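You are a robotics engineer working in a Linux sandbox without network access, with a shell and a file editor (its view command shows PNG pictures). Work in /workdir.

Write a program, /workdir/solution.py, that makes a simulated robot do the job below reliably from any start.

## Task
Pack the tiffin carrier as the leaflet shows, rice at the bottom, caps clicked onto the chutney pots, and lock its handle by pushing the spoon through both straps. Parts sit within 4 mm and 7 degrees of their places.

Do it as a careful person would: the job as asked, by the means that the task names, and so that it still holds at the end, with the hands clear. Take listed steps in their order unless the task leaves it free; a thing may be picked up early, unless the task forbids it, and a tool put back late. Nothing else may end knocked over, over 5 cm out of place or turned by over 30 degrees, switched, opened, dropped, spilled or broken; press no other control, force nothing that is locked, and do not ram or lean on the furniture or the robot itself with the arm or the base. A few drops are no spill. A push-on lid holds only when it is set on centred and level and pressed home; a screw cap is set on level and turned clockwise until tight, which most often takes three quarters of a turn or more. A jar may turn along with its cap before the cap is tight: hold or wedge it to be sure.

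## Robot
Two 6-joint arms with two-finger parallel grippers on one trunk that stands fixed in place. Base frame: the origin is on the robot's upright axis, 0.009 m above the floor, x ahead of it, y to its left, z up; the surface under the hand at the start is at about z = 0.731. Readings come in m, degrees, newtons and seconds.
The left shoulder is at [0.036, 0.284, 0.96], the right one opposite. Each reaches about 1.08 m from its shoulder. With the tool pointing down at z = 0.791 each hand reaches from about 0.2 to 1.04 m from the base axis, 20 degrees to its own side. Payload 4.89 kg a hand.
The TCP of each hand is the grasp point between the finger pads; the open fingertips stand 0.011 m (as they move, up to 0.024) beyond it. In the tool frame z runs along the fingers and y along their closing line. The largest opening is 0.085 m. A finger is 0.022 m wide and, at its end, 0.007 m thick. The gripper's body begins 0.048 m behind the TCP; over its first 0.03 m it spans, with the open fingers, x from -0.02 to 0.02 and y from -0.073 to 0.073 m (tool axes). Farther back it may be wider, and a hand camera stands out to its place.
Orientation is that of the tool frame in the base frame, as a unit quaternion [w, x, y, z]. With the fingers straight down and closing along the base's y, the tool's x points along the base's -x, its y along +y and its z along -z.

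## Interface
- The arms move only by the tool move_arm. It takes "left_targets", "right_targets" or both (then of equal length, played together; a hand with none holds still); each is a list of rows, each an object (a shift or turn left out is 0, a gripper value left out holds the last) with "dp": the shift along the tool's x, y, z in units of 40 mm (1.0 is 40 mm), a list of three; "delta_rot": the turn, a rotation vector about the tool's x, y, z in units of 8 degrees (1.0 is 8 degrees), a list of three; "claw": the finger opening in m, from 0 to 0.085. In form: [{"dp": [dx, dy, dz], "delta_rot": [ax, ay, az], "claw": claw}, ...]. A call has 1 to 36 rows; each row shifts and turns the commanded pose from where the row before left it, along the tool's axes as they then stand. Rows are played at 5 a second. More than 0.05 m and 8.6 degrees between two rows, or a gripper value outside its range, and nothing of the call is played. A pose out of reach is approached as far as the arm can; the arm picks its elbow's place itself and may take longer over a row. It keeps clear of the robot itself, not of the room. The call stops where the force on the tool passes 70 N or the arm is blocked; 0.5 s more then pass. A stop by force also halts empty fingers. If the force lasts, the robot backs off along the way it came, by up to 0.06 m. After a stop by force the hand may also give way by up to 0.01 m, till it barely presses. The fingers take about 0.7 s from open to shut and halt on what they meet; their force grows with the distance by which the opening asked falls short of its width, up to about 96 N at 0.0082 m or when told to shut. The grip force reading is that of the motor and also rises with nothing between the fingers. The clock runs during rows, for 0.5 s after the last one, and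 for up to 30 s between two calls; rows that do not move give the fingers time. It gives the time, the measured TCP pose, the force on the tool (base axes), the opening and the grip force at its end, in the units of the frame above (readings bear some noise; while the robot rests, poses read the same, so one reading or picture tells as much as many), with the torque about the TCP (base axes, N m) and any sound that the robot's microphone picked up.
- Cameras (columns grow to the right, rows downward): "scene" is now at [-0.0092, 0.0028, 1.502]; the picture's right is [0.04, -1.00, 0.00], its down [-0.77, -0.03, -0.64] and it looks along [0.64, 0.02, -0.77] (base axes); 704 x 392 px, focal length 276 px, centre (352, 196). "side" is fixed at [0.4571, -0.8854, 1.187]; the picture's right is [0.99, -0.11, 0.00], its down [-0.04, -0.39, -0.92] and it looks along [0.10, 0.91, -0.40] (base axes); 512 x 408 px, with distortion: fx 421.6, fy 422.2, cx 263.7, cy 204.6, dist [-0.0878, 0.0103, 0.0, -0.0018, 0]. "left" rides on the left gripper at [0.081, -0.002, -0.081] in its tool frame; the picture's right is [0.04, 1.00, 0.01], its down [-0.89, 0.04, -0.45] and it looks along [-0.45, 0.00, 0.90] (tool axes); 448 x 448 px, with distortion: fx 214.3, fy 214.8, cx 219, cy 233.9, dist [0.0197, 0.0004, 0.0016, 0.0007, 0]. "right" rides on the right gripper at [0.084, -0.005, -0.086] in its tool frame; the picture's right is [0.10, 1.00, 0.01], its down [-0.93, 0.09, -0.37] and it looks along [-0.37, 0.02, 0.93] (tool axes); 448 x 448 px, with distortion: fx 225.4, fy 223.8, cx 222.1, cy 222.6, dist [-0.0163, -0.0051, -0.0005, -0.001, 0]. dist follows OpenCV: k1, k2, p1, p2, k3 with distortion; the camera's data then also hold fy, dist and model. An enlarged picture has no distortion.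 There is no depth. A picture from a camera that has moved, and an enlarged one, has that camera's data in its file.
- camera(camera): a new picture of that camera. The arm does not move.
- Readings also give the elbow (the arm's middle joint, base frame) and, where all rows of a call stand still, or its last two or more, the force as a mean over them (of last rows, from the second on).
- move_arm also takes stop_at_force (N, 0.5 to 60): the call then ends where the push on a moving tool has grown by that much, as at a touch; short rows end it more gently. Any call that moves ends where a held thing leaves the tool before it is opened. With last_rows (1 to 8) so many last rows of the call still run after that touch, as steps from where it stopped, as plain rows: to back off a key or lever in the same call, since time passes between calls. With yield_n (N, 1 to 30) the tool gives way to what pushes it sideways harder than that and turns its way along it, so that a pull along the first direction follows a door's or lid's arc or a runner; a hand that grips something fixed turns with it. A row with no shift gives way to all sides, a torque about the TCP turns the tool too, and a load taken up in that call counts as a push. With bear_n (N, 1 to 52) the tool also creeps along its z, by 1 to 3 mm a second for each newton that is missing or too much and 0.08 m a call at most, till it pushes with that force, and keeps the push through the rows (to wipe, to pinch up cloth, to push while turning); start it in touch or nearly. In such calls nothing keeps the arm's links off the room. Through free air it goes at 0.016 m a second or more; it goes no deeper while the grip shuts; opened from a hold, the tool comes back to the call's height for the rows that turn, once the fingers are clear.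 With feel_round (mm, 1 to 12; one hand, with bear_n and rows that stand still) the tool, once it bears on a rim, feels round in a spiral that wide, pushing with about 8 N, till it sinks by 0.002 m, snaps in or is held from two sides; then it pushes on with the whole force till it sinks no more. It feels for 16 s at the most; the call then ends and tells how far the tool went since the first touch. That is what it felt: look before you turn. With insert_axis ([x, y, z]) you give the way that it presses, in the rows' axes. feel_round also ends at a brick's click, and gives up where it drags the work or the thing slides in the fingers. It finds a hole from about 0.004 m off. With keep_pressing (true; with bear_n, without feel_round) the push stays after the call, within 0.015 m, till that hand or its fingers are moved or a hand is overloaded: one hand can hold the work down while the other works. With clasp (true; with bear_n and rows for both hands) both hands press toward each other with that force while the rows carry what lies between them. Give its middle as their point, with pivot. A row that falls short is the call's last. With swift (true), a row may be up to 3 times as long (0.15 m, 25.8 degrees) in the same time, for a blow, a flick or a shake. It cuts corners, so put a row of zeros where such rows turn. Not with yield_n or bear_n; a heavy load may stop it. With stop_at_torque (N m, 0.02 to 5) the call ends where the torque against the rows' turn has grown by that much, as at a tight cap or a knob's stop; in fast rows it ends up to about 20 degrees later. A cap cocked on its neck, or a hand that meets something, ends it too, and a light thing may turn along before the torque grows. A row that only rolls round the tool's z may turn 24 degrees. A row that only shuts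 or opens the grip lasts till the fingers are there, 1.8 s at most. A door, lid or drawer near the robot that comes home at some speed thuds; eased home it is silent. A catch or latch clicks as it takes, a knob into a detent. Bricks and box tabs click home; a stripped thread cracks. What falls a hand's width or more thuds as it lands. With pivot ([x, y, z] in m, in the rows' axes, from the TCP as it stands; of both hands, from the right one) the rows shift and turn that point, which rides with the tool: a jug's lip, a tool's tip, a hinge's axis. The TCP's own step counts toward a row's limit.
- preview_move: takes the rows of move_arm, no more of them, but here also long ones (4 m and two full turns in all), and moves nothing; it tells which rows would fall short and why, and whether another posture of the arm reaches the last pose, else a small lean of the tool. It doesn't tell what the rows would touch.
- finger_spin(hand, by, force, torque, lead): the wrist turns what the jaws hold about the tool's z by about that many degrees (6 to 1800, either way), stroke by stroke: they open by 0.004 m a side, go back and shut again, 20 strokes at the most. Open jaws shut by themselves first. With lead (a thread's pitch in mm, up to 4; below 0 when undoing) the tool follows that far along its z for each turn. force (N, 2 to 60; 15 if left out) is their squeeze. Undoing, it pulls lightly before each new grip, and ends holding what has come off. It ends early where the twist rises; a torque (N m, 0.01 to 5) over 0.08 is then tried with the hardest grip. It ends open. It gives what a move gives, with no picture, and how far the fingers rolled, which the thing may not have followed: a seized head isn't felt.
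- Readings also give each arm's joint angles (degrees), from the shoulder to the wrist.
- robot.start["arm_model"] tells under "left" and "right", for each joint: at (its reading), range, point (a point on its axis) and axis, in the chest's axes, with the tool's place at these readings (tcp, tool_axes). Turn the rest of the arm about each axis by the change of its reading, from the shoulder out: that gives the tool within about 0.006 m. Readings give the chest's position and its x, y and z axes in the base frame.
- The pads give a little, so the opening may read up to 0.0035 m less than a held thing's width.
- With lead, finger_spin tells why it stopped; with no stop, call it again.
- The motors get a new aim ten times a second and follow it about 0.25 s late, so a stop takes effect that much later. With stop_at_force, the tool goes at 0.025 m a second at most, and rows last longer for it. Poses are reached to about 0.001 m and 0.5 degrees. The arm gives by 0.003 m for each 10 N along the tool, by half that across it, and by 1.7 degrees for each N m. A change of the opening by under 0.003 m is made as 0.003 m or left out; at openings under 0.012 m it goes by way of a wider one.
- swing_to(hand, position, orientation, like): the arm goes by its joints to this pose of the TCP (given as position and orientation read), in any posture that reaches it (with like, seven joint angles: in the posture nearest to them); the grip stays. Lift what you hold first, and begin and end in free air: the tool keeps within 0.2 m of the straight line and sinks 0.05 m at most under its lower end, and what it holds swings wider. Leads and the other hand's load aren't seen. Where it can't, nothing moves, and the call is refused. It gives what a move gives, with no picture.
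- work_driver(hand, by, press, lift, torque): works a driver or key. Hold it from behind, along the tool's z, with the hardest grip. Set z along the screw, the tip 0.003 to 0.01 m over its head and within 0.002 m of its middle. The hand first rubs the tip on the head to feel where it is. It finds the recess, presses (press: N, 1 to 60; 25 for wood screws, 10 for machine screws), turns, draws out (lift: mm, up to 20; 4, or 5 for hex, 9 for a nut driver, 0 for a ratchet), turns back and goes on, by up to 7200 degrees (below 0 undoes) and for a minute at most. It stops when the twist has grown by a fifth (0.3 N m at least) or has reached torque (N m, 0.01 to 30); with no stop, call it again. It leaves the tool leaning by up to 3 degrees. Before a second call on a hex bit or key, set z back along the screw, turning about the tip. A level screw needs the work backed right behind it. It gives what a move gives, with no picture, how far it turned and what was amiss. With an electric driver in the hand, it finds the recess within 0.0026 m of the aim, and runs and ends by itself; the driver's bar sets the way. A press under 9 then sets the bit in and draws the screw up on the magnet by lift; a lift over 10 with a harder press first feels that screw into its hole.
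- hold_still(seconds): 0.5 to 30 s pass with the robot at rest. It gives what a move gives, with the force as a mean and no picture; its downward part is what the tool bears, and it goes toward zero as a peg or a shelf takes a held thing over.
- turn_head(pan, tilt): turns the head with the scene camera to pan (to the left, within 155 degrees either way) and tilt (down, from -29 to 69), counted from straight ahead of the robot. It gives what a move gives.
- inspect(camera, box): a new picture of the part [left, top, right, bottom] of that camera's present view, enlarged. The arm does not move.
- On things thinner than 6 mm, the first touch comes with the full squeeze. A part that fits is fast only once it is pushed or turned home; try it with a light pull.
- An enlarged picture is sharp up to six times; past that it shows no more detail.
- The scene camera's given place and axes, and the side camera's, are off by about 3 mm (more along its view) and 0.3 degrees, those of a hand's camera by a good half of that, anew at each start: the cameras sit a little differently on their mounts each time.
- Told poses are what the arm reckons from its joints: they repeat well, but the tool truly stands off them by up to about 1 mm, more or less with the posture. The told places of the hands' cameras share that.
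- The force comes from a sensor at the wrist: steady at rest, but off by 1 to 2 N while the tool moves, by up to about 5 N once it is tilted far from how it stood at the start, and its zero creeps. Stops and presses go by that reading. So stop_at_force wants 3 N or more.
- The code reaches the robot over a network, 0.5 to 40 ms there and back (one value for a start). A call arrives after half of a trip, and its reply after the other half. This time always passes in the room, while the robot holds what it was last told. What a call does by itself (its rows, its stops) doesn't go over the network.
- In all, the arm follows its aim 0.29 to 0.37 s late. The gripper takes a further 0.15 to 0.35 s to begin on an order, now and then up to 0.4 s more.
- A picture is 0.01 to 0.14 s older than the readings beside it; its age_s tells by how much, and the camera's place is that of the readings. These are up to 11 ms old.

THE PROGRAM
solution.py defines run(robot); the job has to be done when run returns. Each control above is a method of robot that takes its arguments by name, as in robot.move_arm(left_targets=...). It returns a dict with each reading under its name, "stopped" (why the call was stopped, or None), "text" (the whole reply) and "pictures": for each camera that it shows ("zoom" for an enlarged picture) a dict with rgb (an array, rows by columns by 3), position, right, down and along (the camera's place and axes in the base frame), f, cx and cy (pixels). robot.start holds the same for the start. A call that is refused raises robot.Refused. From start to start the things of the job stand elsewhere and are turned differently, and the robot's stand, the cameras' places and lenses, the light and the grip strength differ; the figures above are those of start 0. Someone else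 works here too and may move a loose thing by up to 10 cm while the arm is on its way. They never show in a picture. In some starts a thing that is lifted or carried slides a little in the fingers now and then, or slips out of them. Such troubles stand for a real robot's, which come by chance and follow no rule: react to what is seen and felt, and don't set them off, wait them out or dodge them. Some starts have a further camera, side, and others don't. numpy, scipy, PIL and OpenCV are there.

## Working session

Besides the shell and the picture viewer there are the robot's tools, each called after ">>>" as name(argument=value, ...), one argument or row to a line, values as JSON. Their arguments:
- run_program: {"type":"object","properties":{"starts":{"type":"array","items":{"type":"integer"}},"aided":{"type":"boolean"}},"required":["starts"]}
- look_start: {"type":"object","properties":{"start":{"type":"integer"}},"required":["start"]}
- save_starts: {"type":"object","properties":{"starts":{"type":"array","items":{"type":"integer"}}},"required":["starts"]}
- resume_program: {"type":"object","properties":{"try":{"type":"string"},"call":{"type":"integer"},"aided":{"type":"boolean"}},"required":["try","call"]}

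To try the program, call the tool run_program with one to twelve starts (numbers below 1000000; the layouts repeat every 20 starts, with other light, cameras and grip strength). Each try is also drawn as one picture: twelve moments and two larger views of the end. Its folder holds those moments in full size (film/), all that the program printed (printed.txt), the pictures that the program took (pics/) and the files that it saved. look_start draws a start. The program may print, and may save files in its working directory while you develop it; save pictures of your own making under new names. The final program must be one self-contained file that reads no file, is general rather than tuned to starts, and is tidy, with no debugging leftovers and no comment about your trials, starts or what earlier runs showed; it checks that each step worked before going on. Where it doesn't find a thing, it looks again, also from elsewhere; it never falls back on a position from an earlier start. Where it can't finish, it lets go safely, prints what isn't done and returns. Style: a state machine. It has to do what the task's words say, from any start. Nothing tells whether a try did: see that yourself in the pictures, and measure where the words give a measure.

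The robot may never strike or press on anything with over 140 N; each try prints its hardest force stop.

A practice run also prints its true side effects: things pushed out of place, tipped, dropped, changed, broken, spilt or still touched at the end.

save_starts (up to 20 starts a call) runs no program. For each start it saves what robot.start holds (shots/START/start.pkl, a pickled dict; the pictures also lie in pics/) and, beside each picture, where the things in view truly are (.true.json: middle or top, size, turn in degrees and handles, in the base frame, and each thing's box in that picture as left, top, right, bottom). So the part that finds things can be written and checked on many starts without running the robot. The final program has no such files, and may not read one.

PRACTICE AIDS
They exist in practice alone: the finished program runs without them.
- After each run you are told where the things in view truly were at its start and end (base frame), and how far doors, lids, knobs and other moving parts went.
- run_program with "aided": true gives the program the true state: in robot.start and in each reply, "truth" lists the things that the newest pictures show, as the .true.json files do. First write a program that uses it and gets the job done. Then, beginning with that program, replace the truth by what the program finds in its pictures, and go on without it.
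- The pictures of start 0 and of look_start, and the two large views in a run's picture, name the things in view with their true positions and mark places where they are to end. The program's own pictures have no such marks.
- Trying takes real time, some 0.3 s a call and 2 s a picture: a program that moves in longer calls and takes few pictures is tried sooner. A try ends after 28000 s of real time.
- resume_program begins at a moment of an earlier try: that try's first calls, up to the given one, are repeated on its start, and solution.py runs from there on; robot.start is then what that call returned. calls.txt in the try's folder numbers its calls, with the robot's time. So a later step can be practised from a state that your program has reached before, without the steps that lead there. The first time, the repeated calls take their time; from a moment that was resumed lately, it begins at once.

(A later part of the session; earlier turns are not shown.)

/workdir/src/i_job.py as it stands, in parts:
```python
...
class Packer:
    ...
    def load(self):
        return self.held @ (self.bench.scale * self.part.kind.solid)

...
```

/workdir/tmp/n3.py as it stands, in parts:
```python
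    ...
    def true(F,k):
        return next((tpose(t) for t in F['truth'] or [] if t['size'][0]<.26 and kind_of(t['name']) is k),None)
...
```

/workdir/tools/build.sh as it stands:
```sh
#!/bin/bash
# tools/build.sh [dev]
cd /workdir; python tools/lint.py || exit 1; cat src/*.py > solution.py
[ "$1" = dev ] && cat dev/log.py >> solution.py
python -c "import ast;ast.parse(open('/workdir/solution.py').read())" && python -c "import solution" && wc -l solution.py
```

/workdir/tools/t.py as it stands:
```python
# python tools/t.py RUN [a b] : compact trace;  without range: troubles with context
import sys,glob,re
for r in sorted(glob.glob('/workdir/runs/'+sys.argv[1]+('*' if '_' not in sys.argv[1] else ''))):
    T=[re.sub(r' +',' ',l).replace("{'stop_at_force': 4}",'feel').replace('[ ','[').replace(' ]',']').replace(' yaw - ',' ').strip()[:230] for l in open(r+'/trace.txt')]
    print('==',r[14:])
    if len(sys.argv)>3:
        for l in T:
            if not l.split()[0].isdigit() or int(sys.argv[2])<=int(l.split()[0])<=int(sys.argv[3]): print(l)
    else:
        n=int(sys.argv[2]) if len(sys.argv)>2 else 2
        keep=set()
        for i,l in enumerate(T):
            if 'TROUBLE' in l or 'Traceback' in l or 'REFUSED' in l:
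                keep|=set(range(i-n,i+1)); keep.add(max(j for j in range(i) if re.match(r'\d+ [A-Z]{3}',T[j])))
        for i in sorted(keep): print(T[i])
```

```bash
cd /workdir && python tools/t.py 059_start11 0 200; sed -n 120,220p <(cat dev/*.py) >/dev/null; sed -n 30,140p dev/log.py
```

```text
== 059_start11
7 LOOK laddu 2 left
11 #0 look spoon q 0.97 [565.9 12. 766.7] d [-8.2 -0.6 10.7] yaw -72.1 tilt 0.0 | err [-0.1 -1. 1.7] yaw -0.1 tilt* 0
11 #1 look laddu q 0.78 [489. 48.9 767.] d [30.3 6.7 11.1] yaw -171.9 tilt 117.2 | err [-0.1 -0.1 1.7] tilt* 113
11 PLAN laddu 2
11 cost 0.36 [467.2 45.9 773.5] yaw 8 pitch -43.2 roll -0.1 way [0. 0. 45.] cpu 0.3
11 TAKE laddu 2 left
14 #2 take laddu q 0.92 [488.1 48.9 766.8] d [-0.9 0.1 -0.3] yaw -171.9 tilt 117.2 | err [-1. -0.1 1.5] tilt* 113
15 l feel [466.6 45.9 804.9] F [-0.7, -0.7, 2.4] w 42.4 g 0.0
16 l feel [466.6 46. 772.9] F [-0.1, -1.3, 2.6] w 42.4 g 0.0
17 l claw 35.1 [466.6 46. 772.9] F [0.3, -1.5, 2.1] w 35.6 g 0.1
18 l claw 31.9 [466.6 46. 772.9] F [0.0, -1.8, 2.4] w 32.1 g 2.6
19 l {'stop_at_force': 5} [467.4 46.3 817.8] F [-0.1, -0.3, 1.0] w 32.1 g 2.0
20 #3 measure_load laddu q 0.89 [489. 49.2 811.9] d [0.2 -0.2 0.3] yaw -172.3 tilt 117.1 | err [-1.1 -0.7 1.7] tilt* 111
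21 SET_ASIDE laddu 2
24 l feel [711.3 335.9 798.5] F [1.3, -0.9, 1.0] w 32.1 g 2.5
25 l feel [711.4 335.9 778.4] F [1.1, -1.4, 0.9] w 32.1 g 2.1
26 #4 measure_load laddu q 0.82 [699.8 331.4 759.6] d [-0.4 -0.2 0.4] yaw -159.7 tilt 10.0 | err [1.2 0.4 1.4] tilt* 4
27 l claw 35.0 [711.4 335.9 778.4] F [1.0, -1.4, 1.4] w 34.9 g 0.1
28 !! TROUBLE it was set aside for a better grip
28 RECOVER laddu 2
28 LOOK laddu 2 left
32 #5 look idli q 0.89 [617.9 370.8 756.1] d [0.2 -0. 0.1] yaw 0.0 tilt 0.0 | err [-0.1 -0.2 1.1] tilt* 0
32 #6 look idli q 0.91 [694. 430.8 744.6] d [11. 6.4 -11.4] yaw 0.0 tilt 0.0 | err [0. -0.2 0.6] tilt* 0
32 #7 look laddu q 0.85 [696.6 330.3 755.4] d [-2.6 -1.5 -3.9] yaw -159.9 tilt 0.0 | err [-0.4 -0.7 0.4] tilt* 0
32 FINISH laddu 2
    def __getattr__(self, name):
        def call(**kw):
            try:
                reply = getattr(self._robot, name)(**kw)
            except self.Refused as e:
                LOG.append((name, kw, {"refused": str(e)})); say("REFUSED", e)
                raise
            LOG.append((name, kw, slim(reply)))
            if reply.get("pictures"): TRUTH["now"] = reply.get("truth") or []
            if name == "move_arm":
              for h in [h for h in ("left", "right") if h + "_targets" in kw]:
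                rows = kw[h + "_targets"]
                extra = [l[:110] for l in reply["text"].split("\n") if "heard" in l or "reach" in l]
                if len([k for k in kw if "targets" in k]) == 2 or reply["stopped"] or extra or "dp" not in rows[0] or "stop_at_force" in kw and len(rows) < 36:
                    say("   ", h[0], {k: v for k, v in kw.items() if "targets" not in k} or "", "claw %.1f" % (1000 * rows[0]["claw"]) if "claw" in rows[0] else "", 1000 * np.array(reply[h + "_position"]), "F", reply[h + "_force"], "w %.1f g %.1f" % (1000 * reply[h + "_gripper_width"], reply[h + "_grip_force"]),
                        ("TOUCH" if "as much as was asked" in reply["stopped"] else reply["stopped"][:200]) if reply["stopped"] else "", extra or "")
            return reply
        return call


def versus(kind, pose, scale):
    ts = [t for t in TRUTH.get("now", []) if NAMES.get(kind.name, kind.name) in t["name"] and t["size"][0] < .26]
    if not ts: return ""
    t = min(ts, key=lambda t: np.linalg.norm(1000 * np.array(t["centre"]) - pose @ (0, 0, 500 * t["size"][2])))
    d = pose @ (0, 0, 500 * t["size"][2]) - 1000 * np.array(t["centre"])
    return "| err %s yaw %s tilt* %s" % (d, "%.1f" % wrap(pose.yaw - t["yaw"], 180) if kind.period else "-", t["tilt"])


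_vi = View.__init__
def _view_init(self, picture, correction, tool=None, opening=None):
    _vi(self, picture, correction, tool, opening)
    self.info = (len(LOG) - 1, (correction.p, correction.axes), tool and (tool.p, tool.axes), opening)
View.__init__ = _view_init


def _spy(f):
    def g(kind, views, guess, scale, *a, **k):
        r = f(kind, views, guess, scale, *a, **k)
        who = sys._getframe(1).f_code.co_name
        if hasattr(Packer, who):
            FITS.append(dict(who=who, kind=kname(kind), views=[v.info for v in views], guess=(guess.p, guess.axes), pose=(r.pose.p, r.pose.axes), scale=r.scale, quality=r.quality, truth=TRUTH.get("now")))
            say("  #%d" % (len(FITS) - 1), who, kname(kind), "q %.2f" % r.quality, r.pose.p, "d", r.pose.p - guess.p, "yaw %.1f tilt %.1f" % (r.pose.yaw, r.pose.tilt), "s %.4f" % r.scale if r.scale != scale else "", versus(kind, r.pose, scale))
        return r
    return g
fit, measure = _spy(fit), _spy(measure)
_mm = measure_size
def measure_size(views, tin, scale):
    def calibrate(): return _spy(lambda *a: _mm(views, tin, scale))(ANY_TIN, views, tin, scale)
    return calibrate()
_rf = refit
def refit(kind, views, guesses, scale, slack):
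    if sys._getframe(1).f_code.co_name != "remeasure": return _rf(kind, views, guesses, scale, slack)
    def remeasure(): return _spy(lambda *a: _rf(kind, views, guesses, scale, slack))(kind, views, guesses[0], scale)
    return remeasure()
_mh = measure_held
def measure_held(kind, view, tool, held, scale, hands):
    def measure_load(): return _spy(lambda *a: _mh(kind, view, tool, held, scale, hands))(kind, [view], tool @ held, scale)
    return measure_load()

_ss = sight_spoon
def sight_spoon(view, handle, spoon, scale):
    def measure_spoon(): return _spy(lambda *a: _ss(view, handle, spoon, scale))(SPOON, [view], spoon, scale)
    before = view.pose
    r = measure_spoon(); c = before.inverse() @ view.pose
    FITS[-1]["views"] = [(view.info[0], (c.p, c.axes), None, None)]; FITS[-1]["handle"] = (handle.p, handle.axes)
    e = handle.inverse() @ r.pose
    say("      rel tip", e @ (-99 * scale, 0, 0) / scale, "neck", e @ (58 * scale, 0, 0) / scale)
    return r


import io, base64, zlib
SNAPS = {}
def freeze(packer, name):
    class P(pickle.Pickler):
        def persistent_id(self, o):
            if isinstance(o, Kind): return ("kind", kname(o))
            if isinstance(o, Tap): return ("robot", 0)
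            if isinstance(o, type) and globals().get(o.__name__) is o: return ("class", o.__name__)
            if isinstance(o, np.ndarray) and o.ndim == 3 and o.dtype == np.uint8: return ("rgb", o.shape)
    b = io.BytesIO(); P(b, 1 + 1).dump((packer, name)); return zlib.compress(b.getvalue())
def thaw(blob, robot):
    class U(pickle.Unpickler):
        def persistent_load(self, i):
            return {"kind": lambda: KINDS[i[1]], "robot": lambda: robot, "class": lambda: globals()[i[1]], "rgb": lambda: np.zeros(i[1], np.uint8)}[i[0]]()
    return U(io.BytesIO(zlib.decompress(blob))).load()
RESUME = None


def _state(name):
    f = getattr(Packer, name)
    def g(self):
        t = time.process_time()
        if name in ("choose", "take", "hand_over", "aim", "place", "thread", "set_aside", "check", "press", "nudge", "recover"): SNAPS[len(LOG) - 1] = freeze(self, name)
        if name != "choose": say(name.upper(), self.step and self.step.name, self.arm.name if name in ("take", "look") else "")
        try:
            return f(self)
        except Trouble as e:
            say("!! TROUBLE", e); raise
        finally:
            if name in ("plan", "aim") and self.visit:
                g_ = self.visit.goal
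                say("    cost %.2f" % self.visit.cost, g_.p, "yaw %.0f pitch %.1f roll %.1f" % ((g_ @ turn(y=180)).yaw, np.degrees(np.arcsin(g_.axes[2, 0])), np.degrees(np.arcsin(g_.axes[2, 1]))), "way", self.visit.way, "cpu %.1f" % (time.process_time() - t))
            if name in ("survey", "search") and self.bench: say("    parts", len(self.bench.loose()))
    setattr(Packer, name, g)
for _s in State: _state(_s.name.lower())

_run = run


def run(robot):
    t0 = time.time()
```

>>> resume_program(
  try="058_start17",
  call=56,
  aided=true,
)

```text
start 17: the program ran to its end; ended at 157 s after 35 calls; force stops 0; side effects: none; picture: runs/060_start17/film.png
truly, at the start (base frame, m): lemon rice tin middle [0.562, -0.203, 0.78], turned -103.0 degrees; quartered tiffin tin middle [0.551, 0.199, 0.78], turned 7.0 degrees; green lined tiffin tin middle [0.736, 0.215, 0.78], turned 95.0 degrees; small idli middle [0.493, 0.316, 0.767], turned -94.0 degrees; small idli middle [0.594, 0.379, 0.767], turned -137.0 degrees; small idli middle [0.679, 0.32, 0.767], turned -89.0 degrees; small idli middle [0.516, -0.333, 0.767], turned 24.0 degrees; chutney pot middle [0.779, 0.32, 0.77], turned -81.0 degrees; laddu middle [0.558, 0.338, 0.773], turned -107.0 degrees; chutney pot middle [0.699, -0.328, 0.77], turned 146.0 degrees; laddu middle [0.447, -0.054, 0.759], turned -84.0 degrees; tiffin lid middle [0.727, -0.227, 0.765], turned 155.0 degrees; tiffin carrier handle middle [0.596, 0.025, 0.785], turned -99.0 degrees; long locking spoon middle [0.531, -0.009, 0.77], turned -79.0 degrees; blue pot cap middle [0.614, -0.316, 0.762], turned 39.0 degrees; blue pot cap middle [0.874, -0.318, 0.75], turned -103.0 degrees
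truly, at the end (base frame, m): lemon rice tin middle [0.562, -0.203, 0.78], turned -103.0 degrees; quartered tiffin tin middle [0.551, 0.199, 0.78], turned 7.0 degrees; green lined tiffin tin middle [0.736, 0.215, 0.78], turned 95.0 degrees; small idli middle [0.493, 0.316, 0.767], turned -94.0 degrees; small idli middle [0.594, 0.379, 0.767], turned -137.0 degrees; small idli middle [0.679, 0.32, 0.767], turned -89.0 degrees; small idli middle [0.516, -0.333, 0.767], turned 24.0 degrees; chutney pot middle [0.779, 0.32, 0.77], turned -81.0 degrees; laddu middle [0.558, 0.338, 0.773], turned -107.0 degrees; chutney pot middle [0.699, -0.328, 0.77], turned 146.0 degrees; laddu middle [0.655, -0.118, 0.773], turned -130.0 degrees; tiffin lid middle [0.727, -0.227, 0.765], turned 155.0 degrees; tiffin carrier handle middle [0.596, 0.025, 0.785], turned -99.0 degrees; long locking spoon middle [0.531, -0.009, 0.77], turned -79.0 degrees; blue pot cap middle [0.614, -0.316, 0.762], turned 39.0 degrees; blue pot cap middle [0.874, -0.318, 0.75], turned -103.0 degrees
laddu 2: it was set aside for a better grip
Not done: laddu 2
real 54 s, cpu 9 s, calls 36
```

>>> resume_program(
  try="058_start57",
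  call=56,
  aided=true,
)

```text
start 57: the program ran to its end; ended at 156 s after 35 calls; force stops 0; side effects: none; picture: runs/061_start57/film.png
truly, at the start (base frame, m): lemon rice tin middle [0.562, -0.203, 0.78], turned -103.0 degrees; quartered tiffin tin middle [0.551, 0.199, 0.78], turned 7.0 degrees; green lined tiffin tin middle [0.736, 0.215, 0.78], turned 95.0 degrees; small idli middle [0.493, 0.316, 0.767], turned -94.0 degrees; small idli middle [0.594, 0.379, 0.767], turned -137.0 degrees; small idli middle [0.679, 0.32, 0.767], turned -89.0 degrees; small idli middle [0.516, -0.333, 0.767], turned 24.0 degrees; chutney pot middle [0.779, 0.32, 0.77], turned -81.0 degrees; laddu middle [0.558, 0.338, 0.773], turned -107.0 degrees; chutney pot middle [0.699, -0.328, 0.77], turned 146.0 degrees; laddu middle [0.462, -0.054, 0.761], turned -91.0 degrees; tiffin lid middle [0.727, -0.227, 0.765], turned 155.0 degrees; tiffin carrier handle middle [0.596, 0.025, 0.785], turned -99.0 degrees; long locking spoon middle [0.531, -0.009, 0.77], turned -79.0 degrees; blue pot cap middle [0.614, -0.316, 0.762], turned 39.0 degrees; blue pot cap middle [0.874, -0.318, 0.75], turned -103.0 degrees
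truly, at the end (base frame, m): lemon rice tin middle [0.562, -0.203, 0.78], turned -103.0 degrees; quartered tiffin tin middle [0.551, 0.199, 0.78], turned 7.0 degrees; green lined tiffin tin middle [0.736, 0.215, 0.78], turned 95.0 degrees; small idli middle [0.493, 0.316, 0.767], turned -94.0 degrees; small idli middle [0.594, 0.379, 0.767], turned -137.0 degrees; small idli middle [0.679, 0.32, 0.767], turned -89.0 degrees; small idli middle [0.516, -0.333, 0.767], turned 24.0 degrees; chutney pot middle [0.779, 0.32, 0.77], turned -81.0 degrees; laddu middle [0.558, 0.338, 0.773], turned -107.0 degrees; chutney pot middle [0.699, -0.328, 0.77], turned 146.0 degrees; laddu middle [0.655, -0.118, 0.773], turned -143.0 degrees; tiffin lid middle [0.727, -0.227, 0.765], turned 155.0 degrees; tiffin carrier handle middle [0.596, 0.025, 0.785], turned -99.0 degrees; long locking spoon middle [0.531, -0.009, 0.77], turned -79.0 degrees; blue pot cap middle [0.614, -0.316, 0.762], turned 39.0 degrees; blue pot cap middle [0.874, -0.318, 0.75], turned -103.0 degrees
laddu 2: it was set aside for a better grip
Not done: laddu 2
real 56 s, cpu 9 s, calls 36
```

```bash
cd /workdir && python tools/t.py 060_start17 0 200; python tools/t.py 061_start57 0 200; bash tools/build.sh dev
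```

```text
== 060_start17
7 LOOK laddu 2 left
12 #0 look spoon q 0.94 [531.1 -8.7 766.9] d [-6.9 1.4 9.9] yaw -79.4 tilt 0.0 | err [0.1 0.3 -0.1] yaw -0.4 tilt* 0
12 #1 look laddu q 0.76 [463. -53.2 767.5] d [29.3 3.2 10.4] yaw -178.5 tilt 116.0 | err [0.7 0.4 1.] tilt* 112
12 PLAN laddu 2
12 cost 0.59 [441. -53.8 773.9] yaw 2 pitch -42.0 roll 0.0 way [0. 0. 45.] cpu 0.5
12 TAKE laddu 2 right
15 #2 take laddu q 0.87 [462.3 -53.6 767.4] d [-0.7 -0.4 -0.1] yaw -178.5 tilt 116.0 | err [0. -0. 0.9] tilt* 112
16 r feel [439.8 -54.9 805.5] F [1.1, 0.2, -0.2] w 43.0 g 0.0
17 r feel [440.4 -54.6 773.6] F [0.6, 0.2, -0.4] w 43.0 g 0.0
18 r claw 36.4 [440.3 -54.6 773.6] F [0.4, 0.0, -0.2] w 36.4 g 0.3
19 r claw 33.2 [440.4 -54.7 773.6] F [0.5, 0.0, 0.0] w 33.6 g 0.9
20 r [440.3 -54.7 773.6] F [0.6, 0.3, -0.1] w 33.6 g 0.6
21 r {'stop_at_force': 5} [440.6 -54.2 818.6] F [0.6, 0.7, -1.1] w 33.6 g 0.4
22 #3 measure_load laddu q 0.75 [462.8 -53.6 812.7] d [0.2 -0. 0.3] yaw -178.5 tilt 115.9 | err [-0.5 -0. 1.3] tilt* 112
23 SET_ASIDE laddu 2
26 r feel [664.4 -123.3 803.1] F [-2.3, -2.3, -0.5] w 33.6 g 1.2
27 r feel [664.3 -123.4 782.5] F [-2.2, -2.2, -1.0] w 33.6 g 0.3
28 #4 measure_load laddu q 0.91 [657.1 -119. 761.2] d [-0. 0.4 0.2] yaw 150.3 tilt 19.8 | err [1.1 -0.2 0.2] tilt* 16
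29 r claw 36.3 [664.3 -123.4 782.6] F [-2.3, -2.1, -0.9] w 36.4 g 0.2
30 !! TROUBLE it was set aside for a better grip
30 RECOVER laddu 2
30 LOOK laddu 2 right
34 #5 look rice tin q 0.82 [562.1 -202.5 755.9] d [1.8 -0.2 -1.2] yaw 77.0 tilt 0.0 | err [0.1 0.5 0.4] yaw 0.0 tilt* 0
34 #6 look laddu q 0.89 [655.3 -117.7 756.] d [-1.8 1.5 -5.7] yaw 150.6 tilt 0.0 | err [0.3 0.3 0.] tilt* 0
34 FINISH laddu 2
== 061_start57
7 LOOK laddu 2 left
12 #0 look spoon q 0.89 [530.9 -8.4 767.4] d [-7.7 1.3 10.8] yaw -79.2 tilt 0.0 | err [-0.1 0.6 0.4] yaw -0.2 tilt* 0
12 #1 look laddu q 0.81 [478.8 -53.2 756.7] d [23.9 0.2 0.1] yaw -177.4 tilt 75.2 | err [0.4 0.1 0.1] tilt* 72
12 PLAN laddu 2
12 cost 0.46 [459.9 -54.1 774.4] yaw 3 pitch -25.2 roll 0.1 way [0. 0. 45.] cpu 0.7
12 TAKE laddu 2 right
15 #2 take laddu q 0.81 [478.8 -53.2 757.4] d [-0. -0. 0.7] yaw -177.4 tilt 75.2 | err [0.4 0. 0.8] tilt* 72
16 r feel [460.4 -54.2 807.1] F [1.5, 0.1, 0.7] w 43.2 g 0.1
17 r feel [460.1 -54.2 775.3] F [1.8, -0.1, 0.8] w 43.2 g 0.1
18 r claw 36.4 [460.1 -54.2 775.3] F [1.5, -0.1, 0.8] w 36.0 g 0.0
19 r claw 33.2 [460.1 -54.2 775.3] F [1.5, -0.1, 0.7] w 33.6 g 0.9
20 r [460.1 -54.2 775.3] F [1.7, -0.3, 0.7] w 33.6 g 1.0
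21 r {'stop_at_force': 5} [460.2 -54.4 819.8] F [1.7, 0.4, 0.1] w 33.6 g 0.8
22 #3 measure_load laddu q 0.93 [475.4 -53.5 804.6] d [-3.4 -0.1 2.7] yaw -177.6 tilt 75.5 | err [-3. -0.3 2.9] tilt* 72
23 SET_ASIDE laddu 2
26 r feel [662.3 -124.5 803.6] F [0.4, -2.0, -0.4] w 33.6 g 0.8
27 r feel [662.3 -124.5 783.7] F [0.6, -2.4, 0.2] w 33.6 g 0.5
28 #4 measure_load laddu q 0.96 [656.7 -118.8 763.6] d [-0.3 0.4 0.1] yaw 135.7 tilt 10.0 | err [0.6 0.2 4.4] tilt* 6
29 r claw 36.3 [662.3 -124.5 783.7] F [0.3, -1.9, 0.5] w 36.4 g 0.0
30 !! TROUBLE it was set aside for a better grip
30 RECOVER laddu 2
30 LOOK laddu 2 right
34 #5 look rice tin q 0.81 [562.4 -202.9 756.] d [1.2 -1.2 -0.7] yaw 77.1 tilt 0.0 | err [0.4 0.1 0.5] yaw 0.1 tilt* 0
34 #6 look laddu q 0.88 [655.7 -118. 755.7] d [-0.8 1.1 -7.9] yaw 135.7 tilt 0.0 | err [0.7 -0. -0.3] tilt* 0
34 FINISH laddu 2
2355 solution.py
```

```bash
cd /workdir && nproc && ls runs/056_start10 runs/055_start200 && cat tmp/tl.py && ls shots && df -h . | tail -1
```

```text
2
runs/055_start200:
calls.txt
film
film.png
log.pkl
pics
printed.txt
solution.py
trace.txt

runs/056_start10:
calls.txt
film
film.png
pics
printed.txt
solution.py
import json,glob,sys,numpy as np
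for s in sorted(map(int,[d.split('/')[-1] for d in glob.glob('shots/*')]),key=lambda s:(s%20,s)):
    if len(sys.argv)>1 and str(s) not in sys.argv[1:]: continue
    T={}
    for f in glob.glob(f'shots/{s}/pics/*.true.json'):
        j=json.load(open(f)); j=j['things'] if isinstance(j,dict) else j
        for t in j: T[(t['name'],tuple(t.get('centre') or t.get('top') or ()))]=t
    fr=[t for t in T.values() if 'frame' in t['name']]
    rice=[t for t in T.values() if 'rice' in t['name']][0]
    bz=1000*(rice['centre'][2]-rice['size'][2]/2)
    out=[]
    for t in T.values():
        if 'centre' in t and any(k in t['name'] for k in ('idli','laddu','pot','spoon','handle','lid',' tin')) and (t.get('tilt') or 0)>2:
            out.append('%s %s dz %.0f tilt %s'%(t['name'][-12:],np.round(1000*np.array(t['centre'][:2])).astype(int),1000*t['centre'][2]-bz,t['tilt']))
    print(s,'n',len(T),'|',' | '.join(out))
0
1
10
11
12
13
14
15
16
17
18
19
2
3
30
31
33
34
38
4
5
51
57
6
7
71
77
8
9
/dev/vda        252G   14G   68G  17% /
```

```bash
cd /workdir && cat > tmp/dist.py <<'EOF'
import json,glob,sys,numpy as np,pickle
import cv2
out={}
for s in range(20):
    T={}
    for f in glob.glob(f'shots/{s}/pics/*.true.json'):
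        j=json.load(open(f)); j=j['things'] if isinstance(j,dict) else j
        for t in j:
            if 'centre' in t: T[(t['name'],tuple(t['centre']))]=t
    out[s]=list(T.values())
    if s==0:
        for t in out[s]: print(t['name'],t['centre'],t['size'],t.get('yaw'))
    print(s,len(T),[ (t['name'][:14],t['centre'],t.get('yaw')) for t in out[s] if 'frame' in t['name'] or 'board' in t['name']])
pickle.dump(out,open('tmp/dist.pkl','wb'))
EOF
python tmp/dist.py
```

```text
lemon rice tin [0.543, 0.198, 0.765] [0.148, 0.127, 0.047] 90.0
quartered tiffin tin [0.547, -0.185, 0.765] [0.148, 0.127, 0.047] 28.0
green lined tiffin tin [0.72, 0.209, 0.765] [0.148, 0.127, 0.047] 128.0
small idli [0.508, -0.338, 0.753] [0.046, 0.046, 0.021] -135.0
small idli [0.495, 0.426, 0.742] [0.046, 0.046, 0.021] -145.0
small idli [0.628, 0.367, 0.753] [0.046, 0.046, 0.021] -174.0
small idli [0.798, 0.386, 0.742] [0.046, 0.046, 0.021] 47.0
chutney pot [0.68, 0.393, 0.756] [0.043, 0.043, 0.027] 78.0
laddu [0.62, 0.148, 0.758] [0.032, 0.032, 0.032] 24.0
chutney pot [0.681, -0.281, 0.756] [0.043, 0.043, 0.027] -163.0
laddu [0.646, -0.071, 0.758] [0.032, 0.032, 0.032] -7.0
tiffin lid [0.711, -0.173, 0.751] [0.127, 0.127, 0.018] -32.0
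tiffin carrier handle [0.578, 0.012, 0.77] [0.147, 0.027, 0.055] -68.0
long locking spoon [0.511, 0.021, 0.755] [0.198, 0.029, 0.006] -88.0
blue pot cap [0.616, -0.292, 0.748] [0.049, 0.049, 0.011] 21.0
blue pot cap [0.802, -0.325, 0.744] [0.049, 0.049, 0.011] -16.0
0 16 []
1 16 []
2 16 []
3 16 []
4 16 []
5 16 []
6 16 []
7 16 []
8 16 []
9 16 []
10 16 []
11 16 []
12 16 []
13 16 []
14 16 []
15 16 []
16 16 []
17 16 []
18 16 []
19 16 []
```

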